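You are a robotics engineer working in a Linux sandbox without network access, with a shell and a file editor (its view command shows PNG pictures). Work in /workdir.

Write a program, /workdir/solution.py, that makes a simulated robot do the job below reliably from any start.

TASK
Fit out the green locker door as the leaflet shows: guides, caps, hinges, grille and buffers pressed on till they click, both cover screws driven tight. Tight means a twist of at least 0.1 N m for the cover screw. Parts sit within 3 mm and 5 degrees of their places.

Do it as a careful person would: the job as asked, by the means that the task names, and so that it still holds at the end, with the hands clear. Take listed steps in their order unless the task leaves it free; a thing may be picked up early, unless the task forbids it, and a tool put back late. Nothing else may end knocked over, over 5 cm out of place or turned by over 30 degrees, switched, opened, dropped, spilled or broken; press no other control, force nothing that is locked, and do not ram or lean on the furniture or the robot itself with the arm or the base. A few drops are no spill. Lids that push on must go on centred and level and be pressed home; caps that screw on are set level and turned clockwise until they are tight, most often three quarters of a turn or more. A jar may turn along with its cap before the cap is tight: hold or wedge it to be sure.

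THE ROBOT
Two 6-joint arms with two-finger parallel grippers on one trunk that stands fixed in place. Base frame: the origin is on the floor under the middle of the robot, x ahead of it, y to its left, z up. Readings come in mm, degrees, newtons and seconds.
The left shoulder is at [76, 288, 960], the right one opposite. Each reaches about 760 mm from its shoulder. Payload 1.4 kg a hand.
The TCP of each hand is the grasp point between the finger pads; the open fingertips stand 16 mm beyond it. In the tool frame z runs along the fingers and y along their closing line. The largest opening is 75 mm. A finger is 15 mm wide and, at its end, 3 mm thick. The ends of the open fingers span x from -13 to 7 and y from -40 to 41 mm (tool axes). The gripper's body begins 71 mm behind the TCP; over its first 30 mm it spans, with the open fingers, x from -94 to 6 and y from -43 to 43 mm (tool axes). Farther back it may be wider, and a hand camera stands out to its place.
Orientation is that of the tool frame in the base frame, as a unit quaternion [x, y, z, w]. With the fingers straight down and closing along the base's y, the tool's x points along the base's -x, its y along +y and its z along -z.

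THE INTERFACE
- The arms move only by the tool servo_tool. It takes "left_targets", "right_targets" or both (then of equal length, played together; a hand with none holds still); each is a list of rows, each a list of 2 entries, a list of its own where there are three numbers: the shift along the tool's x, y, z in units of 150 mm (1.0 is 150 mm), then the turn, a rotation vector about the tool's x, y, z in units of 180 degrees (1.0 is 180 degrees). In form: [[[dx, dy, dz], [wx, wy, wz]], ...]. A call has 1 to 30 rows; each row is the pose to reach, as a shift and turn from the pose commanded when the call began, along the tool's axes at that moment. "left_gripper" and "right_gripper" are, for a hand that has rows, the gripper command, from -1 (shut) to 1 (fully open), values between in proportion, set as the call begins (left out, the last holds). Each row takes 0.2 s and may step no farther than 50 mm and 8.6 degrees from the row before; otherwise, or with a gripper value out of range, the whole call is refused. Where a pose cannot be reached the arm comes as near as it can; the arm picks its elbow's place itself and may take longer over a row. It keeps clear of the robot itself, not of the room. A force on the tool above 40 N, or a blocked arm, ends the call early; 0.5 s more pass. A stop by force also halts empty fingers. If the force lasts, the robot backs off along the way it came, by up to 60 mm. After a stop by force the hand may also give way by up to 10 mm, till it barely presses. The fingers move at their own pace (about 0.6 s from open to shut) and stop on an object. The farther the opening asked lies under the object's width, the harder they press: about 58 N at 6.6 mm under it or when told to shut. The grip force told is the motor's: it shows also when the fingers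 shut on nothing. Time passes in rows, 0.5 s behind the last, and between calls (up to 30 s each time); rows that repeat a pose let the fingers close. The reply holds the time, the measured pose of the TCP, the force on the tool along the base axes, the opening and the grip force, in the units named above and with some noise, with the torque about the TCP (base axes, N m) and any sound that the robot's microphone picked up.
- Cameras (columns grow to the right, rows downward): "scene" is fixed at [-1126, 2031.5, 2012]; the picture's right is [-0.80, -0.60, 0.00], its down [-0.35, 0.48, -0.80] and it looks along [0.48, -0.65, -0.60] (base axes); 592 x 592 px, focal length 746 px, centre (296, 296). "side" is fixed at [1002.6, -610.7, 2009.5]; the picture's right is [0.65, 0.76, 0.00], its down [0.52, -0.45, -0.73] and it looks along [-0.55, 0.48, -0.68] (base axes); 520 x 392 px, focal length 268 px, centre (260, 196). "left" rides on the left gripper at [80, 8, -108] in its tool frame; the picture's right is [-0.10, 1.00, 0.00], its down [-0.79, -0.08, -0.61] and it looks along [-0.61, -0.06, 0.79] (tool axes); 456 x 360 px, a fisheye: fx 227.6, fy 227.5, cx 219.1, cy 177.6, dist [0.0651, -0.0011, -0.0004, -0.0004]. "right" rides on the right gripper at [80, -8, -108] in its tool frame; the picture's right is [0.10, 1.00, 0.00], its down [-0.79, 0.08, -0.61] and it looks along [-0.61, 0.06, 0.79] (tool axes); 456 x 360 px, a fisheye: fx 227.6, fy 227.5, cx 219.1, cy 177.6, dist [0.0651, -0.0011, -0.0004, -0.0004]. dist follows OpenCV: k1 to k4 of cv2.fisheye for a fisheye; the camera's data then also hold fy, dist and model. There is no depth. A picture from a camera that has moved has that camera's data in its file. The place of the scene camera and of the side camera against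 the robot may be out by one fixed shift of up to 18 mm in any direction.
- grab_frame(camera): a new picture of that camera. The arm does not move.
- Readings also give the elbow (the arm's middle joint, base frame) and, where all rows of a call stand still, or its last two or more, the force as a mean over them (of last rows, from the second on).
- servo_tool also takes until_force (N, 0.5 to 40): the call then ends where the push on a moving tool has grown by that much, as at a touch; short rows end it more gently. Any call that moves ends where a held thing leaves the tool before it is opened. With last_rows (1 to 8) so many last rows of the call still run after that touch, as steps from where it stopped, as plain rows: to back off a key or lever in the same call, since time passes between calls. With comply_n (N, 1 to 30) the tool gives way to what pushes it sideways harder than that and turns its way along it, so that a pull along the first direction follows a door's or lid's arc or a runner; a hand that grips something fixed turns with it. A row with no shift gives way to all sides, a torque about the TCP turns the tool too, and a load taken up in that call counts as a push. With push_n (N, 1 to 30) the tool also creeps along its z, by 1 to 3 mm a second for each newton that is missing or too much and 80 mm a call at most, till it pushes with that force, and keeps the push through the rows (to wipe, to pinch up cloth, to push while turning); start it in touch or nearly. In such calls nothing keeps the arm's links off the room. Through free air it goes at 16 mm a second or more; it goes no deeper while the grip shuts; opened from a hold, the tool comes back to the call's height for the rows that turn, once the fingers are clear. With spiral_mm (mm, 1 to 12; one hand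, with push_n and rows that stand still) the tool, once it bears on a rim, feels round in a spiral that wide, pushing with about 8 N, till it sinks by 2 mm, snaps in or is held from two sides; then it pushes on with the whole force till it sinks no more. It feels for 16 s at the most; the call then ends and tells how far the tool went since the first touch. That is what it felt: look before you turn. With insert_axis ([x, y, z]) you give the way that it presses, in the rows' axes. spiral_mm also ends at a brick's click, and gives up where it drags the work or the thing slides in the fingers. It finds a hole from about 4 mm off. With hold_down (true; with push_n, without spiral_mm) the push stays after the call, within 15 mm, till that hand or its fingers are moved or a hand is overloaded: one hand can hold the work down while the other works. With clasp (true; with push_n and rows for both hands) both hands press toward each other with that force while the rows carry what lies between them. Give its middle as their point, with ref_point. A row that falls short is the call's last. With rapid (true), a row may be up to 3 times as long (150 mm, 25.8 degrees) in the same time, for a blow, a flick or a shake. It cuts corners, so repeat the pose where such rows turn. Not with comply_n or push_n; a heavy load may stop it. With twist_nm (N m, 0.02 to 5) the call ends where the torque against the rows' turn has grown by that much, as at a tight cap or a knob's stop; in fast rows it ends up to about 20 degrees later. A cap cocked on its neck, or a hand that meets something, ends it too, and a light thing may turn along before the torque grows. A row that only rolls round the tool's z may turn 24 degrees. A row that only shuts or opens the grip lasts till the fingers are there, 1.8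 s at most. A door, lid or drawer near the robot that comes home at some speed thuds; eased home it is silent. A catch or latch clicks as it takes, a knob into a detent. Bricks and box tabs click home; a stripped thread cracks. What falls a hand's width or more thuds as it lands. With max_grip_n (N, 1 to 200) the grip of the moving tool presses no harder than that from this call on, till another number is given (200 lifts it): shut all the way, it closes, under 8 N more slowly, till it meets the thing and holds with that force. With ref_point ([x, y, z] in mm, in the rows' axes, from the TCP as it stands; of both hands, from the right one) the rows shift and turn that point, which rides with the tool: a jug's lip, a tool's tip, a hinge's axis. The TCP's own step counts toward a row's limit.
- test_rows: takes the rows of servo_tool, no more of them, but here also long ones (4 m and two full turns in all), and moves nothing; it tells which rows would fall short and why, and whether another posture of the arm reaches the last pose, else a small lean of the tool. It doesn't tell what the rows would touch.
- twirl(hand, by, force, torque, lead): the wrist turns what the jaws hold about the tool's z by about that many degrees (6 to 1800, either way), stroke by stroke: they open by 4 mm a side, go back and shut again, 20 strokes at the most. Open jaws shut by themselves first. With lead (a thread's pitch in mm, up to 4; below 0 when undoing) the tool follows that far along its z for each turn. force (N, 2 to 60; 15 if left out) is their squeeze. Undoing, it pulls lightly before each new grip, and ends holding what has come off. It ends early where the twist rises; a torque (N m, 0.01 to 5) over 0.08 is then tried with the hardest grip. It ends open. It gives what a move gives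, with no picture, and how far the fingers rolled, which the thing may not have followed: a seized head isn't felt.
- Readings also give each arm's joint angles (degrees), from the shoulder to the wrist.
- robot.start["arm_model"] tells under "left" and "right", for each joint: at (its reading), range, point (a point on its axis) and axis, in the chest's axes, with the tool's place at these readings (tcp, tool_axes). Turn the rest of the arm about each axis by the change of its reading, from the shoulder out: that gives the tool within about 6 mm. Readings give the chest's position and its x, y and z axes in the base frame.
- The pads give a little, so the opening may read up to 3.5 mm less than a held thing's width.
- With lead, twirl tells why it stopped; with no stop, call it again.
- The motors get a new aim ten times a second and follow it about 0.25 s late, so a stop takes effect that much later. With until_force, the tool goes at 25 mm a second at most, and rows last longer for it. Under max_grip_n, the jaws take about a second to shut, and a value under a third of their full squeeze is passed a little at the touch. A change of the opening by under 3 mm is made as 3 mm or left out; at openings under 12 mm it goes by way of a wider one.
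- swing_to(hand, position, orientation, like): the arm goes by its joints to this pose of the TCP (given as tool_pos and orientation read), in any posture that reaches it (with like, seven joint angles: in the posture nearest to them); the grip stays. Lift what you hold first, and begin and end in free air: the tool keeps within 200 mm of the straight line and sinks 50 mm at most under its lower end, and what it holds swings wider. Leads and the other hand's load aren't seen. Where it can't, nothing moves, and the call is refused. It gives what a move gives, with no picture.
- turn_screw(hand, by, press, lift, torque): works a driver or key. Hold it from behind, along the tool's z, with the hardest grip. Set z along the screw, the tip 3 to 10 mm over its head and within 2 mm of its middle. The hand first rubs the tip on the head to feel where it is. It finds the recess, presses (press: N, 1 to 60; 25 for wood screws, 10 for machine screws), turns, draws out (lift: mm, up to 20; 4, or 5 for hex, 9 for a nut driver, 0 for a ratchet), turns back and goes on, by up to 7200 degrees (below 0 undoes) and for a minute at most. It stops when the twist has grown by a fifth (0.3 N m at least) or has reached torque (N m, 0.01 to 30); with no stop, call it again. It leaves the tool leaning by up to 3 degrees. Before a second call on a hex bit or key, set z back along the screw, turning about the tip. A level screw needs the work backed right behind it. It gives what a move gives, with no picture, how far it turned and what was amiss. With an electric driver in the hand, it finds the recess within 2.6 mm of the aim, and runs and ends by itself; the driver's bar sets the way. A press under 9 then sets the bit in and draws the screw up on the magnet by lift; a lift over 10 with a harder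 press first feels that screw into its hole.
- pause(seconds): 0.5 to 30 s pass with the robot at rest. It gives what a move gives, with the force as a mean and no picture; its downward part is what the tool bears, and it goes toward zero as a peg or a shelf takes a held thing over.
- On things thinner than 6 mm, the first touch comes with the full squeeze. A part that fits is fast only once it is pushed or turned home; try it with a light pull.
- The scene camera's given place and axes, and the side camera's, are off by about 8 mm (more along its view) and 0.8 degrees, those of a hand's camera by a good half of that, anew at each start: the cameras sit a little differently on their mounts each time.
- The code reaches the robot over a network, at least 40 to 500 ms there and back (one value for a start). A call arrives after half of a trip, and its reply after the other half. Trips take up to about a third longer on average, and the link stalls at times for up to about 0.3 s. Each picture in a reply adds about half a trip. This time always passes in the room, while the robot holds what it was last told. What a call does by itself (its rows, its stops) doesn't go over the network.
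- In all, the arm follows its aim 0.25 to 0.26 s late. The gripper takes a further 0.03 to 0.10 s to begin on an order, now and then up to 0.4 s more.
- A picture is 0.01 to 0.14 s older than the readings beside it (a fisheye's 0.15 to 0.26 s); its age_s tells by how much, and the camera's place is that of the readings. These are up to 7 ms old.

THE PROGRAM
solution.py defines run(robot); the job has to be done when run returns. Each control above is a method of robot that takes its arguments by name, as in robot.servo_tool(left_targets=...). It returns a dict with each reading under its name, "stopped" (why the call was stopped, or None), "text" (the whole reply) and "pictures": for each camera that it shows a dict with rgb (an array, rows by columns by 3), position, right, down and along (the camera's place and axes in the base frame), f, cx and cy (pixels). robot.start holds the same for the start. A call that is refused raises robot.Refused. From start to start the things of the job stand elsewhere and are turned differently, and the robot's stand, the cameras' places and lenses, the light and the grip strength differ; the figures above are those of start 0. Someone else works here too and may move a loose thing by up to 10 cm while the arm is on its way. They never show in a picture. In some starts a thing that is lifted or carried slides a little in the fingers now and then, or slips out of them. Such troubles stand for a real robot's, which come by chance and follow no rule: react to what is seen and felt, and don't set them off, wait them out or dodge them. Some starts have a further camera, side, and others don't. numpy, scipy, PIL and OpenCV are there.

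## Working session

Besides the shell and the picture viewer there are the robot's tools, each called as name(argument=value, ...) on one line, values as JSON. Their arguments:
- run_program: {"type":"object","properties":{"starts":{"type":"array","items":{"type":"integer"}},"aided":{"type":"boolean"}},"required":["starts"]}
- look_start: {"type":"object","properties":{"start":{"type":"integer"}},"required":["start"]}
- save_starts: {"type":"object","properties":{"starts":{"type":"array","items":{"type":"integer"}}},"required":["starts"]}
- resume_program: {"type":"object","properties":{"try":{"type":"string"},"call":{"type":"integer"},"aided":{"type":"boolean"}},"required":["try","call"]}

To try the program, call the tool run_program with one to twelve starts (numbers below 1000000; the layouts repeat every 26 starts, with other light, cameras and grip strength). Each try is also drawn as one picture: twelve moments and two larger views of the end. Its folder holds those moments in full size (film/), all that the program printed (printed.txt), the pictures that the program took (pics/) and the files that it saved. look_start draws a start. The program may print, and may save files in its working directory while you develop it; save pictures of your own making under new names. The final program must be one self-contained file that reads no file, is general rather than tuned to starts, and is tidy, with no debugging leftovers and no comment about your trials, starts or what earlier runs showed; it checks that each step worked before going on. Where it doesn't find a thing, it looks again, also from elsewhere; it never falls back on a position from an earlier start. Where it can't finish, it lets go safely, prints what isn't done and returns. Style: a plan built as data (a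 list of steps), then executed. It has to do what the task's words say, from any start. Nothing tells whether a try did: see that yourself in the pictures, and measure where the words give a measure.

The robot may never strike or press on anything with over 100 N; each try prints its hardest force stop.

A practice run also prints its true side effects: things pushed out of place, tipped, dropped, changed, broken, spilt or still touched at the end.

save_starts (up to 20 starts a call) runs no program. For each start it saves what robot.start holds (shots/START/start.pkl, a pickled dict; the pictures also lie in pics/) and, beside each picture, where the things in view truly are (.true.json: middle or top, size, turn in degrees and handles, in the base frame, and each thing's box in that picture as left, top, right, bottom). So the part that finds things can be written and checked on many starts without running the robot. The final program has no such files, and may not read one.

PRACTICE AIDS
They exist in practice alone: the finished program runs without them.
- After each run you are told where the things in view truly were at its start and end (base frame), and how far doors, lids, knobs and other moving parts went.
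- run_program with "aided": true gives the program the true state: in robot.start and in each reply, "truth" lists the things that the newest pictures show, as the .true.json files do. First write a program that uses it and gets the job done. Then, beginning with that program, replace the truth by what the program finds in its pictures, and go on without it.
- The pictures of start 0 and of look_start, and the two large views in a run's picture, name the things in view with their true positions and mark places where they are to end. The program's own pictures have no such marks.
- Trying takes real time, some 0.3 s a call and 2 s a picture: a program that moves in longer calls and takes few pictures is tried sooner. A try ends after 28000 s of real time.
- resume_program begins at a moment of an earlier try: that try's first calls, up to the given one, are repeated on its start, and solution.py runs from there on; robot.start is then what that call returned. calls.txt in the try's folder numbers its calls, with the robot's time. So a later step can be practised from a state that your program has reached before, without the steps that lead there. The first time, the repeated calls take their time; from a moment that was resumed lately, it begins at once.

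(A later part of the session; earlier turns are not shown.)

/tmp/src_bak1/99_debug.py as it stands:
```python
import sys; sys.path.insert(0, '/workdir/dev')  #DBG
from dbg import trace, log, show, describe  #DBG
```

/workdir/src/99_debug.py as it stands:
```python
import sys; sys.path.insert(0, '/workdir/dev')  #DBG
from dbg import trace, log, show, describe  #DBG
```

```bash
cd /workdir; ls; ls runs | tail -12; wc -l src/*.py; cat dev/wrap.py; grep -n "CAP" src/99_debug.py dev/*.py | head
```

```text
dev
pics
runs
shots
solution.py
src
start0
v
033_start97
034_start97
035_start9
036_start97
037_start97
038_start97
039_start97
040_start97
041_start101
041_start123
041_start125
041_start81
   261 src/10_geometry.py
   116 src/20_models.py
    95 src/25_kinds.py
   229 src/30_vision.py
    76 src/40_kinematics.py
   257 src/50_arm.py
   161 src/60_bench.py
   377 src/64_finding.py
   335 src/66_routes.py
   224 src/70_survey.py
   185 src/74_handling.py
   344 src/76_fitting.py
    73 src/80_plan.py
     2 src/99_debug.py
  2735 total
import sys; sys.path.insert(0,'/workdir/dev')
import lib,dbg
def run(robot):
    dbg.dev_run(robot)
dev/dbg.py:27:CAP=[3400]
dev/dbg.py:35:            if r.get('time_s',0)>CAP[0]: CAP[0]+=200;raise Overtime()
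```

```bash
cd /workdir; cat src/76_fitting.py
```

```text
# ---------------------------------------------------------------- fitting parts

MOVES = 50
# Where fingertips may press on a part, and how far apart.
PRESS_POINTS = {"grille": ((0, 0, 16.2), 26), "hinge": ((-2, 0, 2.5), 0), "stiffener": ((0, 0, 15.7), 14)}
FINGERTIP = np.array([(x, y, 16.7) for x in (-5.5, 6.3) for y in (-2.6, 2.6)])
SQUARE, SCREW_HEAD, THREAD = 8, 10.5, 6
COVER_TOP = FLOOR + 33.6
TWIST = 0.17
# The tries at a seat: how the aim is shifted along the camera's line of sight, and whether the hand then feels around.
PECKS = [(0, False), (0, False), (1, True), (-1, False), (0, True), (1.8, False), (-1.8, False)]


def height(arm, seat):
    """How far the load's centre is above where it would be in the seat."""
    log("  height", offset(arm.pose @ arm.load.pose, seat))  #DBG
    return carry(arm.pose @ arm.load.pose - seat, arm.load.part.kind.centre)[2]


def riding(seat, host):
    """A seat on a part that can turn in its own, moved along with that part."""
    return shifted(seat, (carry(host.pose @ inverse(host.seat), seat[:3, 3]) - seat[:3, 3]) * (1, 1, 0))


class Fitter(Handler):
    """Carries out the steps of the job."""

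    def named(self, name):
        return next(part for part in self.parts if part.kind.name == name)

    def routes(self, step, part, shunned=None, highest=FLOOR):
        return Routes(part.kind, step.goals(), self.arms, Room(self.bodies(part), shunned), highest, step.pressed_in_hand)

    def gather(self, _):
        """Bring far parts nearer, while the empty door lets the hands reach out low over it."""
        for part in [part for part in self.parts if part.kind.pinches and remoteness(self.arms, part.centre) > 10]:
            step = next(step for step in PLAN if step.name == part.kind.name)
            with contextlib.suppress(Trouble):
                self.work(step, part, self.routes(step, part, highest=0), aside=True)

    def fit(self, step):
        """Bring the loose part for which that is easiest to the step's place, and see that it sits there."""
        loose = [part for part in self.parts if part.kind.name == step.name and not part.fitted] or [self.search(step.name)]
        offers = [(part, self.routes(step, part)) for part in loose]
        self.work(step, *min(offers, key=lambda offer: offer[1].best_pick(offer[0].pose)[0]))

    def work(self, step, part, routes=None, aside=False):
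        """Take the next move that the part's state calls for, till it is fitted, or only set aside on the board."""
        routes, presses = routes or self.routes(step, part), 0
        shunned = routes.room.shunned
        for _ in range(MOVES):
            holder, self.attempt = next((arm for arm in self.arms if arm.load), None), None
            try:
                if holder and aside:
                    return self.lay_down(holder, routes.room, routes.any_place(holder))
                if holder:
                    self.deliver(holder, step, routes)
                elif not part.sure:
                    part = self.search(step.name, part)
                elif step.name in PRESS_POINTS and within(part.kind.apart(part.pose, step.seat), *(14, 20) if presses < 4 else (2.3, 3.5)):
                    presses += 1
                    self.press(part, step, shunned, presses > 2)
                else:
                    presses = 0
                    self.fetch(part, routes)
            except Mishap as mishap:
                log("  MISHAP", mishap)  #DBG
                self.back_off()
                if self.attempt is not None:
                    shunned.append(self.attempt)
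                    routes = self.routes(step, part, shunned, routes.highest)
            if part.fitted:
                return None
        raise Trouble(f"the {step.name} does not go home")

    def fetch(self, part, routes):
        """Take a part in the hold that its best route starts with, or else in any way that gets it out, or else shove it."""
        cost, hold, tool = routes.best_pick(part.pose)
        log(" fetch %.1f" % cost, part.centre, describe(routes, hold, tool))  #DBG
        if np.isfinite(cost) and routes.room.wariness(tool) < 1.5:
            arm, grip = divmod(hold, len(routes.grips.poses))
            part.pose = tool @ inverse(routes.grips.poses[grip])
            return self.take(self.arms[arm], part, tool, routes.grips.widths[grip], hold)
        grips = rough_grips(part, self.arms, routes.room)
        if not grips or grips[0][0] > 2.2:
            grips = sorted(grips + [grip for side in BOTH for grip in rough_grips(part, self.arms, routes.room, 2.7 * side)], key=first)
        log(" rough", [round(each[0], 1) for each in grips[:3]])  #DBG
        pushes = [] if grips and grips[0][0] < 2.2 + 2 * (len(routes.room.shunned) % 3 == 2) else shoves(part, self.arms, routes.room)
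        if pushes:
            log(" shove %.1f" % pushes[0][0], pushes[0][1].hand, pushes[0][2][:3, 2], *pushes[0][3:])  #DBG
            self.shove(pushes[0][1], part, *pushes[0][2:])
            return routes.room.shunned.append(self.attempt)
        if not grips:
            raise Trouble(f"no hand can take the {part.kind.name}")
        _, arm, tool, gap = grips[0]
        return self.take(arm, part, tool, gap - 6)

    def deliver(self, arm, step, routes):
        """Bring the load to its place, or lay it down where it can be taken in a better way."""
        pose, goal = (None, None) if arm.load.hold is None else routes.best_place(arm.load.hold)
        log(" deliver", goal, None if pose is None else pose[:3, 3])  #DBG
        if goal is None:
            self.lay_down(arm, routes.room, routes.any_place(arm) if pose is None else pose)
        else:
            self.insert(arm, step, routes.room, pose, goal > 0)

    def insert(self, arm, step, room, seat, leans):
        """Lower the load into its seat, aiming anew while it stands on the rim, and let go. A leaning one is not pressed."""
        part, load, aim = arm.load.part, arm.load, seat
        rim = part.kind.filling[:, 2].min() - room.tight.clearance(carry(seat, part.kind.filling))
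        for tries, (peck, feeling) in enumerate(PECKS):
            view = self.hover(arm, room, aim, rim + (7 if tries else 10))
            if step.on:
                aim = riding(seat, self.track(self.named(step.on), [view]))
            ray, self.attempt = unit(view.camera[:3, 3] - aim[:3, 3]), aim @ inverse(load.pose)
            shift = (rim - 0.7) * Z + peck * unit(ray * (1, 1, 0)) * 0.6 / max(ray[2], 0.35)
            arm.ease_to(shifted(self.attempt, shift), np.clip(part.kind.model.radius, 25, 120))
            if leans and step.framed:
                arm.ease_to(shifted(self.attempt, shift * (1, 1, 0)))
                arm.creep(arm.pose, 2 * unit(seat[:3, 2] * (1, 1, 0)))
            else:
                arm.push(min(step.push, 5), 10)
                self.press_home(arm, step, aim, rim, feeling and strut(arm.pose) < 35, leans)
                arm.push(1, 4)
            if arm.clicked or self.is_down(arm, step, aim, rim):
                self.release(arm)
                return self.inspect(arm, part, step)
        load.hold, part.seen_close = None, False
        raise Mishap(f"the {step.name} did not find its seat")

    def press_home(self, arm, step, seat, rim, feeling, leans):
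        """Push on a load that is not yet home, and feel around for the seat if that is wanted."""
        def short():
            return not arm.clicked and (step.clicks or height(arm, seat) > 1.5)

        def entered():
            return height(arm, seat) < rim - 3 or (step.clicks and rim < 6)

        if short() and feeling and not entered():
            arm.push(8, 10, spiral_mm=8)
        if short() and entered() and not leans:
            centre = carry(arm.load.pose, arm.load.part.kind.centre)
            if step.clicks:
                arm.bear(step.push, centre)
            else:
                arm.push(9)
            if short() and feeling:
                arm.push(8, 10, spiral_mm=4)
            if short() and step.clicks and height(arm, seat) < 2.5:
                arm.bear(step.push + 5, centre)

    def is_down(self, arm, step, seat, rim):
        """Look whether the load is down in its seat, and has not only turned in the fingers.

        If it stands on the rim, that tells how low it hangs, which a picture along the camera's ray does not."""
        view, kind = self.look(arm), arm.load.part.kind
        above, pose = height(arm, seat), arm.pose @ arm.load.pose
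        if step.clicks and abs(above) < 3.3:
            self.find_load(view)
            return within(kind.apart(arm.pose @ arm.load.pose, seat), 4, 7)
        if not step.clicks and above < max(3.3, 0.45 * rim):
            return True
        if abs(rim - above) < rim / (2 if step.clicks else 5):
            ray = unit(view.camera[:3, 3] - carry(pose, kind.centre))
            arm.load.pose = inverse(arm.pose) @ shifted(pose, 0.8 * (rim - above) * ray)
        return False

    def track(self, host, views):
        """Find how far a part has turned in its seat, and take along those that are hooked on it."""
        loads = [(arm.load.part.kind.model, arm.pose @ arm.load.pose) for arm in self.arms if arm.load]
        for scales in ((), (4, 2), (2, 1), (1, 1)):
            others = FURNITURE + self.bodies(host) + loads
            host.pose = fit_body(host.kind.model, host.pose, views, lambda _: others, np.array([0.2, 0.2, 0.02, 0.02, 0.02, 5]), scales)
            for part in self.parts:
                if part.host is host:
                    part.pose = riding(part.seat, host)
        log("  host", offset(host.pose, host.seat))  #DBG
        [show(self, view, host, "host") for view in views]  #DBG
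        return host

    def inspect(self, arm, part, step):
        """Look at a part that has been let go at its place, and note whether it sits there."""
        kind, views = part.kind, [self.look(arm)]
        seat = min((step.seat @ turn for turn in kind.symmetry), key=lambda pose: np.linalg.norm(offset(pose, part.pose)[3:]))
        part.seat, part.host, released = seat, step.on and self.named(step.on), part.pose
        if part.host:
            seat = riding(seat, self.track(part.host, views))
        for _ in range(3):
            evidence = [self.evidence(view, part) for view in views]
            home = refined(kind, seat, evidence, (2, 1, 1), False, 0.12)
            starts = [shifted(seat, 4 * Z), released, *kind.twins(released)[:not arm.clicked]]
            starts += [shifted(seat, (x, 0, 3)) for x in (-6, 6) if step.framed and not arm.clicked]
            free = ranked(refined(kind, pose, evidence, (4, 2, 2, 1, 1), False, 0.6) for pose in starts)[0]
            miss = kind.apart(home.pose, seat)
            sits = home.sharpness > 0.3 and within(miss, 2, 3.5) and (free.score < 1.15 * home.score + 3 or within(kind.apart(free.pose, seat), 2, 3.5))
            sits = sits or (arm.clicked and (home.sharpness > 0.5 or len(views) > 2 and free.sharpness < home.sharpness + 0.5))
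            log("  inspect", sits, arm.clicked, home.info, miss, free.info, kind.apart(free.pose, seat))  #DBG
            show(self, views[-1], home if sits else free, "ok" if sits else "bad")  #DBG
            if sits or len(views) > 2:
                break
            views += self.look_at(carry(seat, kind.centre), views)
        part.pose, part.host = (nudged(seat, miss * LEVEL), part.host) if sits else (free.pose, None)
        part.sure, part.fitted, part.level = sits or free.sharpness > 0.5, sits and (arm.clicked or not step.clicks), False

    def square(self, step):
        """Take the follower by its square and turn it back, if hooking the rods on has turned it."""
        part = self.named(step.name)
        for _ in range(5):
            views = self.look_at(part.centre, [])
            views += self.look_at(part.centre, views)
            turn = offset(part.seat, self.track(part, views).pose) * (0, 0, 0, 0, 0, 1)
            if abs(turn[5]) < 2:
                return
            room = Room(self.bodies(part))
            holds, widths = holds_at(part.kind, [part.pose], self.arms, room, 10), grips_of(part.kind).widths
            holds = holds.only(widths[holds.holds % len(widths)] == SQUARE)
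            if not len(holds.costs):
                break
            arm, tool = self.arms[holds.holds[holds.costs.argmin()] // len(widths)], squared(holds.tools[holds.costs.argmin()])
            self.travel(arm, shifted(tool, HOVER * Z), SQUARE + 8)
            self.look(arm)
            arm.glide(shifted(tool, 7 * Z), 40)
            arm.ease_to(tool)
            with self.pinching(arm, SQUARE, SQUARE + 8):
                arm.glide(nudged(arm.pose, turn, part.centre), 20, still=2)
            part.pose = nudged(part.pose, turn)
            arm.glide(shifted(arm.pose, HOVER * Z), 40)
        raise Trouble("the follower stays turned")

    def fingertips_on(self, part, room):
        """The arm, the pose and the opening with which its fingertips best press on a part."""
        (point, spread), offers = PRESS_POINTS[part.kind.name], []
        for opening in {spread, 0}:
            leans = np.array(list(itertools.product(range(-90, 91, 10), range(0, 54, 3), (0,) if opening else range(-36, 37, 9))))
            tools = np.array([frame(turn=rot(heading * Z) @ rot(roll * X) @ leaning(0, pitch)) for heading, pitch, roll in leans])
            tips = carry(tools, FINGERTIP)
            lowest = np.exp(-5 * (tips - tips.min(1, keepdims=True))[..., 2:])
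            spot = carry(part.pose, point)
            tools[:, :3, 3] = spot - (tips * lowest).sum(1) / lowest.sum(1)
            sagged = np.array([nudged(tool, np.r_[-3 * Z, 10 * np.cross(-Z, tool[:3, :3] @ STRUT)], spot) for tool in tools])
            spare = np.minimum(room.for_rest(tools, opening), room.for_rest(sagged, opening))
            costs = 2 * np.array([reach_cost(arm, tools) for arm in self.arms]) + np.abs(leans) @ (1 / 300, 1 / 300, 1 / 150)
            costs += 0.6 * (strut(tools) / 45) ** 2 + ramp(spare, 8, -2) + 0.3 * (opening < spread) + room.wariness(tools)
            costs += 0.4 * sum(tips < -3 for tips in room.for_tips(tools, opening, reliefs=[room.tight, room.exact.grown(3), room.loose]))
            costs[:, (room.for_tips(tools, opening, reliefs=[room.close])[0] < -3) | (spare < -2)] = np.inf
            hand, best = np.unravel_index(costs.argmin(), costs.shape)
            log("  fingertips %.1f" % costs.min(), "%.0f" % self.arms[hand].reach(tools[best])[1], hand, opening, leans[best], "strut %.0f spare %.0f" % (strut(tools[best]), spare[best]))  #DBG
            offers.append((costs.min(), self.arms[hand], tools[best], opening))
        if np.isinf(min(offers, key=first)[0]):
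            raise Mishap(f"no fingertip reaches the {part.kind.name}")
        return min(offers, key=first)[1:]

    def press(self, part, step, shunned, feeling):
        """Slide a part that lies on its seat into line with the fingertips, and press it home if it was nearly in line."""
        arm, tool, opening = self.fingertips_on(part, Room(self.bodies(), shunned))
        grip = inverse(part.pose) @ tool
        self.travel(arm, shifted(tool, HOVER * Z), opening)
        part.pose = refined(part.kind, part.pose, [self.evidence(self.look(arm), part)], (2, 1, 1), False, 0.15).pose
        arm.glide(shifted(part.pose @ grip, 9 * Z), 40)
        arm.ease_to(shifted(part.pose @ grip, Z))
        arm.clicked, miss = False, part.kind.apart(step.seat, part.pose) * LEVEL
        log("  press", part.kind.apart(step.seat, part.pose))  #DBG
        if not within(part.kind.apart(step.seat, part.pose), 2.3, 3.5):
            if step.framed and angle_between(part.pose[:3, 2], Z) > 3.5 and not feeling:
                miss[:2] += 2.5 * unit(part.pose[:2, 2])
            goal = nudged(arm.pose, 1.1 * miss, part.centre)
            arm.push(2, 6)
            arm.wipe(goal)
            part.pose = nudged(part.pose, miss / 2, part.centre)
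            if feeling and not arm.clicked and strut(arm.pose) < 35:
                arm.push(8, 10, spiral_mm=3)
        if within(miss, 2.5, 4) and not arm.clicked:
            shunned.append(tool)
            arm.bear(step.push + 2 + 5 * feeling, carry(inverse(grip), PRESS_POINTS[step.name][0]))
        part.fitted = arm.clicked
        arm.rise(HOVER * Z)
        self.inspect(arm, part, step)

    def stroke(self, place):
        """The arm and its poses for the longest clockwise stroke with the fingertips on a screw's head."""
        headings, offers = np.arange(150, -151, -7.5), []
        for arm, lean in itertools.product(self.arms, range(0, 36, 5)):
            pad = leaning(0, lean) @ np.array([(0.4 + min(lean, 15) / 5, 0, 15), (6.3, 0, 16.7)]).T
            tool = frame((-pad[0, 0], 0, COVER_TOP + 1.4 - pad[2, 1]), leaning(0, lean))
            tools = np.array([frame(np.multiply(place, (1, 1, 0)), heading * Z) @ tool for heading in headings])
            runs = [list(run) for fine, run in itertools.groupby(range(len(tools)), (arm.reach(tools)[1] > 4).__getitem__) if fine]
            for run in runs:
                spare = max(0, len(run) - 25) // 2
                offers.append((min(len(run), 25) - lean * 0.4, arm, tools[run[spare:len(run) - spare]]))
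        if not offers:
            raise Trouble("no hand reaches a cover screw")
        return max(offers, key=first)[1:]

    def drive(self, step):
        """Turn a screw in between the fingertips, stroke by stroke, till two strokes in a row meet the twist."""
        screw = min((part for part in self.parts if part.seat is not None), key=lambda part: np.linalg.norm(part.seat[:3, 3] - step.seat[:3, 3]))
        arm, tools = self.stroke(step.place)
        self.travel(arm, shifted(tools[0], 16 * Z), 22)
        if self.head_height(arm, screw) is None and not screw.sure:
            self.work(step, self.search(step.name, screw))
            raise Mishap("a cover screw was out of its hole")
        turned, stops = 0, 0
        while stops < 2:
            if turned > 400 * THREAD + 1000:
                raise Mishap("a cover screw does not get tight")
            arm.ease_to(tools[0])
            screw.sure = False
            with self.pinching(arm, SCREW_HEAD, 22):
                screw.sure = True
                free = arm.follow([arm.joints_for(tool) for tool in tools[1:]], twist_nm=TWIST)
                done = int(np.argmin([np.linalg.norm(offset(tool, arm.pose)[3:]) for tool in tools]))
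            turned, stops = turned + max(7.5 * done, 30), 0 if free else 1 + stops * (done < 5)
            log("  stroke", turned, stops, offset(arm.pose, tools[done]))  #DBG
            if stops < 2:
                arm.follow([arm.joints_for(shifted(tool, 2.5 * Z)) for tool in tools[done::-1]], still=3)
                if turned % 900 < 7.5 * len(tools):
                    self.look(arm)
        self.withdraw(arm, 22)
        if self.head_height(arm, screw) != 0 and turned < 330 * THREAD:
            raise Mishap("a cover screw is stuck before it is home")

    def head_height(self, arm, screw):
        """Look how much of a screw's thread is still out. None if the screw is not seen in its hole."""
        evidence = [self.evidence(self.look(arm), screw)]
        heads = {height: judged(screw.kind, shifted(screw.seat, (height - THREAD) * Z), evidence) for height in range(0, THREAD + 1, 2)}
        height = max(heads, key=lambda height: heads[height].score)
        log("  heads", *[head.info for head in heads.values()])  #DBG
        show(self, evidence[0].view, heads[height], "screw")  #DBG
        screw.pose = heads[height].pose
        return height if heads[height].score > 2 else None

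    def finish(self):
        """Lay down what is still held, and take the hands away."""
        for arm in self.arms:
            with contextlib.suppress(Trouble):
                if arm.load:
                    part, arm.load.hold = arm.load.part, None
                    routes = Routes(part.kind, [(part.pose, 0)], self.arms, Room(self.bodies()))
                    self.lay_down(arm, routes.room, routes.any_place(arm))
        for arm in self.arms:
            with contextlib.suppress(Trouble):
                self.park(arm)
```

```bash
cd /workdir; cat src/74_handling.py src/80_plan.py; cat dev/dbg.py
```

```text
# ---------------------------------------------------------------- handling parts

HOVER = 28.0
STUCK = 10.5
SLIDE = np.diag([5, 0.8, 5, 3, 15, 3.0]) ** 2


def upward(tool):
    """The way up that keeps the pads in their planes."""
    return unit(Z - tool[:3, 1] * tool[2, 1])


def squeezed(kind, pose, width):
    """The pose of a part in the tool's frame once the pads, this far apart, have squared it."""
    lines = [(angle_between(line, Y), line, carry(pose @ turn, centre))
             for centre, axis, across, *_ in kind.pinches if abs(across - width) < 2
             for turn in kind.symmetry for line in np.outer(BOTH, (pose @ turn)[:3, :3] @ axis)]
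    angle, line, centre = min(lines, key=first, default=(90, None, None))
    return nudged(pose, np.r_[0, -centre[1], 0, rotvec(turn_onto(line, Y))], centre) if angle < 50 else pose


class Handler(Bench):
    """Takes parts up, carries them and lays them down."""

    attempt = None

    def vantage(self, arm, room, part, tool):
        """A pose over the tool's from which the camera has a clear view of a part, and not too flat a one."""
        heights = HOVER + np.array([0, 15, 35, 60])
        poses = np.array([shifted(tool, height * upward(tool)) for height in heights])
        points = carry(part.pose, part.kind.skin[::4])[:, None]
        rays = (poses @ arm.mount)[:, None, None, :3, 3] - points
        clear = (room.exact.clearance(points + rays * np.linspace(0.02, 1, 50)[:, None]) > -1).mean(1)
        steep = np.minimum(unit(rays)[..., 2].mean((1, 2)) / 0.4, 1)
        return poses[np.argmax(clear * steep - heights / 300 - (arm.reach(poses)[1] < 0.5))]

    def recheck(self, arm, part):
        """Look at a part from where the hand is, and make sure that it lies as it was thought to."""
        evidence = [self.evidence(self.look(arm), part)]
        seen = refined(part.kind, part.pose, evidence, (2, 2, 1, 1), part.level, 0.3)
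        twins = [] if part.seen_close else [refined(part.kind, pose, evidence, (2, 1, 1), False, 0.3) for pose in part.kind.twins(seen.pose)]
        part.sure = (seen.sharpness > 0.5 and within(part.kind.apart(seen.pose, part.pose), 4, 8)
                     and all(twin.score < 1.05 * seen.score for twin in twins))
        log("  recheck", part.sure, seen.info, part.kind.apart(seen.pose, part.pose), *[twin.info for twin in twins])  #DBG
        show(self, evidence[0].view, seen, "re")  #DBG
        if not part.sure:
            raise Mishap(f"the {part.kind.name} does not lie as it did")
        part.pose = seen.pose

    def take(self, arm, part, tool, width, hold=None):
        """Come down on a part, shut the fingers on it and lift it. Without a planned hold, any width will do."""
        room, grip, up = Room(self.bodies(part)), inverse(part.pose) @ tool, upward(tool)
        opening, self.attempt = width + 6 if hold is None else room.opening(tool, width), tool
        self.travel(arm, self.vantage(arm, room, part, tool), opening)
        self.recheck(arm, part)
        tool = part.pose @ grip
        arm.glide(shifted(tool, 7 * up), 40)
        if arm.ease_to(tool, up=up) > 3:
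            raise Mishap(f"the hand touched something above the {part.kind.name}")
        if arm.force[2] > TOUCH or room.for_tips(tool, width, reliefs=[room.exact])[0] < 1.5:
            arm.push(1.5, 4)
        part.sure = False
        arm.wait(4, opening=0)
        if arm.gap < 2.5:
            self.withdraw(arm, opening)
            raise Mishap(f"the fingers missed the {part.kind.name}")
        miss, axes = inverse(tool) @ arm.pose, arm.pose[:3, :3]
        doubt = np.diag([0, 0, 0, 1.5, 3, 1.5]) ** 2
        doubt[:3, :3] = axes.T @ np.diag([1.3, 1.3, 0.6]) ** 2 @ axes * np.outer((1, 0.4, 1), (1, 0.4, 1))
        arm.load = Load(part, inverse(grip @ frame(miss[:3, 3] * (1, 0, 1), rotvec(miss) * Y)), doubt, arm.gap + part.kind.give, hold)
        if hold is None or abs(arm.load.width - width) > 2:
            arm.load.pose, arm.load.doubt, arm.load.hold = squeezed(part.kind, arm.load.pose, arm.load.width), 6 * doubt, None
        part.sure, part.fitted, part.host, self.attempt, arm.clicked = True, False, None, None, False
        arm.glide(shifted(arm.pose, HOVER * Z), 40, still=0)
        if arm.force[2] < -STUCK:
            self.attempt, part.sure = tool, False
            self.withdraw(arm, opening)
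            raise Mishap(f"the {part.kind.name} does not come free")

    def shove(self, arm, part, tool, stroke, wipes):
        """Come down beside a part and push it along, or wipe over it where there is no room beside it."""
        self.attempt, before = tool, part.centre
        self.travel(arm, self.vantage(arm, Room(self.bodies(part)), part, tool), 0)
        self.recheck(arm, part)
        tool, part.sure = shifted(tool, (part.centre - before) * (1, 1, 0)), False
        arm.glide(shifted(tool, 7 * Z), 40)
        arm.ease_to(tool)
        if wipes:
            arm.push(2, 5)
            arm.wipe(shifted(arm.pose, stroke))
        else:
            arm.glide(shifted(arm.pose, stroke), 20)
        part.pose = shifted(part.pose, stroke - 5 * unit(stroke))
        arm.rise(HOVER * Z - 4 * unit(stroke))

    def withdraw(self, arm, opening):
        arm.wait(3, opening=opening)
        arm.load = None
        arm.rise(HOVER * upward(arm.pose))

    def release(self, arm):
        arm.load.part.pose, arm.load.part.fitted = arm.pose @ arm.load.pose, arm.clicked
        self.withdraw(arm, Room(self.bodies()).opening(arm.pose, arm.load.width))

    def find_load(self, view):
        """Find how the part sits in the fingers; it may have slid. False if the picture does not show that."""
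        load, evidence = view.arm.load, self.evidence(view)
        kind, guess = load.part.kind, view.pose @ load.pose
        spread = lever(carry(guess, kind.model.middle) - carry(view.pose, 7 * Z), view.pose[:3, :3])
        steady, slid = (judged(kind, fit_body(kind.model, guess, [view], lambda _: evidence.bodies, spread @ doubt @ spread.T, scales), [evidence])
                        for doubt, scales in ((load.doubt, (2, 2, 1, 1)), (SLIDE, (8, 4, 4, 2, 2, 1, 1))))
        best = slid if slid.score > 1.15 * steady.score + 3 or (slid.score > steady.score and slid.sharpness > steady.sharpness + 0.4) else steady
        log("  inhand", best is slid, steady.info, offset(steady.pose, guess), slid.info, offset(slid.pose, guess))  #DBG
        show(self, view, best, "in")  #DBG
        if best.sharpness > 0.3:
            load.pose = inverse(view.pose) @ best.pose
        return best.sharpness > 0.3

    def can_reach(self, arm, room, pose):
        """Whether the hand can bring its load to this pose, as it holds it now."""
        tool, width = pose @ inverse(arm.load.pose), arm.load.width
        return arm.reach(tool)[1] > -0.5 and room.for_tips(tool, width, reliefs=[room.close])[0] > -2 and room.for_rest(tool, width) > -1

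    def hover(self, arm, room, pose, height):
        """Hold the load this high over a pose and look at both. The route is dropped if the load sits badly for it."""
        self.travel(arm, shifted(pose, height * Z) @ inverse(arm.load.pose))
        self.check_grip(arm)
        view = self.look(arm)
        seen = self.find_load(view) or arm.load.part.kind.faint
        if not (seen and self.can_reach(arm, room, pose)) and arm.load.hold is not None:
            arm.load.hold, self.attempt = None, pose @ inverse(arm.load.pose)
            raise Mishap(f"the {arm.load.part.kind.name} sits badly in the fingers")
        return view

    def check_grip(self, arm):
        if arm.gap < 1.5:
            part, part.pose, part.sure = arm.load.part, arm.pose @ arm.load.pose, False
            arm.load = None
            raise Mishap(f"the {part.kind.name} slipped out")

    def lay_down(self, arm, room, pose):
        """Leave the load on the ground at about this pose."""
        part = arm.load.part
        self.hover(arm, room, pose, 12 - min(0, room.exact.clearance(carry(pose, part.kind.skin))))
        tool = pose @ inverse(arm.load.pose)
        sink = min(room.exact.clearance(carry(pose, part.kind.skin)), room.for_tips(tool, arm.load.width, reliefs=[room.exact])[0])
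        arm.glide(shifted(tool, (5 - sink) * Z), 30)
        arm.ease_to(shifted(tool, (-0.7 - sink) * Z))
        self.release(arm)
        part.pose, part.level = GROUND.rested(part.kind, part.pose), True

    def back_off(self):
        """After a mishap, note what has been lost and rise from whatever was touched."""
        for arm in self.arms:
            with contextlib.suppress(Mishap):
                if not arm.parked:
                    if arm.load:
                        arm.wait(3)
                        self.check_grip(arm)
                    if arm.load and arm.clicked:
                        self.release(arm)
                    arm.rise(offset(self.overhead(arm, Room(self.bodies()), arm.pose, arm.gap), arm.pose)[:3])

    def persist(self, action, *arguments):
        """Do something, and begin it again after a mishap."""
        for _ in range(3):
            try:
                return action(*arguments)
            except Mishap as mishap:
                log("  MISHAP", mishap)  #DBG
                self.back_off()
        return action(*arguments)

    @contextlib.contextmanager
    def pinching(self, arm, width, opening):
        """Shut the fingers on a fixed thing of about this width, and open them again whatever happens."""
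        try:
            arm.wait(3, opening=0)
            if abs(arm.gap + 0.8 - width) > 3:
                raise Mishap("the fingers did not meet what they were shut on")
            yield
        finally:
            arm.wait(3, opening=opening)


# ---------------------------------------------------------------- the job

@dataclass(frozen=True)
class Step:
    """A part goes to a place on the door, perhaps into a frame or onto another part.

    It is pushed with some force, and may be set down with a lean where the arms are short."""
    name: str
    place: tuple = ()
    heading: float = 0
    push: float = 6
    clicks: bool = False
    lean: float = 0
    framed: bool = False
    on: str | None = None
    action: str = "fit"

    @property
    def seat(self):
        return frame(np.add(self.place, FLOOR * Z), self.heading * Z)

    @property
    def pressed_in_hand(self):
        return self.clicks and self.name not in PRESS_POINTS

    def goals(self):
        """The poses in which the part may be let go, each with a cost."""
        corners, goals = KINDS[self.name].model.corners, [(self.seat, 0)]
        for lean in np.arange(4, self.lean + 1, 4):
            pose = self.seat @ frame(turn=-lean * Y)
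            goals.append((shifted(pose, (FLOOR - carry(pose, corners)[:, 2].min()) * Z), 0.2 + lean * 0.04))
        return goals


PLAN = [
    Step("far parts", action="gather"),
    Step("lock case", (LOCK, 0, 0)),
    Step("follower", (LOCK, 0, 0)),
    Step("barrel", (LOCK, 22, 0)),
    Step("dead bolt", (LOCK, -26, 4.2)),
    Step("rod guide", (LOCK - 15, 135, 0), push=20, clicks=True),
    Step("rod guide", (LOCK + 15, -135, 0), push=20, clicks=True),
    Step("latch rod", (LOCK - 15, 0, 14), on="follower"),
    Step("latch rod", (LOCK + 15, 0, 14), heading=180, on="follower"),
    Step("follower", action="square"),
    Step("lock cover", (LOCK, 0, 0.6)),
    Step("cover screw", (LOCK, 68, 25.6), push=3),
    Step("cover screw", (LOCK, -68, 25.6), push=3),
    Step("cover screw", (LOCK, 68, 25.6), action="drive"),
    Step("cover screw", (LOCK, -68, 25.6), action="drive"),
    Step("grille", (76, 0, 0), push=22, clicks=True, lean=40, framed=True),
    Step("hinge", (75.7, 108, 0), push=20, clicks=True),
    Step("hinge", (75.7, -108, 0), push=20, clicks=True),
    Step("stiffener", (22, 0, 0), lean=16),
    Step("push cap", (22, 141.8, 2), push=18, clicks=True),
    Step("push cap", (22, -141.8, 2), push=18, clicks=True),
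    Step("buffer", (-92, 103, 0), push=18, clicks=True),
    Step("buffer", (-92, -103, 0), push=18, clicks=True),
]


def run(robot):
    fitter, left = Fitter(robot), list(PLAN)
    try:
        fitter.persist(fitter.survey)
        while left:
            fitter.persist(getattr(fitter, left[0].action), left[0])
            left.pop(0)
    except Trouble as trouble:
        print(f"Stopped: {trouble}. Not done:", ", ".join(f"{step.action} {step.name}" for step in left))
    fitter.finish()
import numpy as np,time
np.set_printoptions(precision=1,suppress=True,linewidth=200)
LOG=None;T0=time.time()
SKIP=('left_','right_','chest','head','time_s','left joints','right joints')
def log(*a,**k):
    global LOG
    if LOG is None: LOG=open('trace.txt','w')
    print(*a,file=LOG,flush=True,**k)
def extra(r): return ' | '.join(l for l in r['text'].split('\n') if l and not l.startswith(SKIP+('stop',)))
def trace(arm,rows,options):
    r=arm.reply;h=arm.hand
    log('%6.1f'%r['time_s'],h[0],len(rows),{k.split('_',1)[1] if k.startswith(h) else k:np.round(v,2).tolist() for k,v in options.items() if k!='insert_axis'},arm.pose[:3,3],'F',arm.force,'Mz',r[h+'_ft_torque'][2],'gap',arm.gap,r[h+'_grip_force'],(r['stopped'] or '')[:110],extra(r))
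N=[0]
def show(bench,view,part,tag):
    import cv2,lib,os
    from shape import overlay
    os.makedirs('o',exist_ok=True);N[0]+=1
    eye=lib.inverse(view.camera);c=view.project(part.centre);h=max(28,min(150,part.kind.model.radius*1.3*228/np.linalg.norm(view.camera[:3,3]-part.centre)))
    B=[part.body]+lib.FURNITURE+lib.gripper_bodies(view.arm.hand,view.pose,view.gap)+[p.body for p in bench.parts if p.fitted and p.kind is not part.kind]
    im=overlay(view.lens,view.image(1),[(m,eye@T) for m,T in B],(c-h,c+h),max(1,int(round(130/h))),[0,1],gamma=.9)
    cv2.putText(im,'%d %s'%(N[0],tag),(2,12),0,.45,(0,255,255),1)
    cv2.imwrite('o/%03d%s.png'%(N[0],tag),im);log('   pic',N[0],'call',getattr(bench.robot,'n',0))
def describe(R,hold,tool):
    if hold is None: return ''
    G=len(R.grips.poses);g=hold%G;W=R.grips.ways[g//72]
    return '%s p%d pad%d pitch%d sl%d'%('lr'[hold//G],[p is W[0] for p in R.kind.pinches].index(True),list(W[0].pads).index(W[2]),np.degrees(np.arctan2(-tool[2,0],-tool[2,2])),np.degrees(np.arcsin(tool[2,1])))
CAP=[3400]
class Overtime(Exception): pass
class Counted:
    def __init__(s,robot,n=0): s.r=robot;s.n=n;s.start=robot.start;s.Refused=robot.Refused;s.truth={}
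    def __getattr__(s,k):
        f=getattr(s.r,k)
        def g(**kw):
            r=f(**kw);s.n+=1
            if r.get('time_s',0)>CAP[0]: CAP[0]+=200;raise Overtime()
            return r
        return g
def kind_named(n):
    import lib;return lib.KINDS[n]
def save(f,name,k):
    import pickle,copyreg,lib
    copyreg.pickle(lib.Kind,lambda k:(kind_named,(k.name,)))
    R=f.robot;T=[a.lens.tables for a in f.arms];f.robot=None
    for a in f.arms: a.robot=None;a.lens.tables={}
    pickle.dump((f,k,R.n),open(name,'wb'));f.robot=R
    for a,t in zip(f.arms,T): a.robot=R;a.lens.tables=t
def dev_run(robot,steps=None,resume=None,goon=True,patch=None):
    import lib,pickle,traceback
    if resume:
        f,k0,n=pickle.load(open(resume,'rb'));f.robot=R=Counted(robot,n)
        for a in f.arms: a.robot=R;a.read(robot.start)
        if patch: k0=patch(f) or k0
    else:
        R=Counted(robot);f=lib.Fitter(R);k0=0;f.survey()
        log('# surveyed',len(f.parts),'real %.0f cpu %.0f'%(time.time()-T0,time.process_time()))
    bad=[]
    for k,st in enumerate(lib.PLAN):
        if k<k0 or (steps is not None and k not in steps): continue
        save(f,'state%02d.pkl'%k,k);log('# %d %s %s call %d real %.0f cpu %.0f'%(k,st.action,st.name,R.n,time.time()-T0,time.process_time()))
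        try: f.persist(getattr(f,st.action),st)
        except Exception as e:
            log('# FAILED',traceback.format_exc() if not isinstance(e,lib.Trouble) else e);bad.append('%d %s'%(k,e))
            try: f.finish()
            except Exception: log(traceback.format_exc())
            if not goon or len(bad)>3 or isinstance(e,Overtime): break
    f.finish();save(f,'state99.pkl',99);log('# end real %.0f cpu %.0f'%(time.time()-T0,time.process_time()));print('failed:',bad)
```

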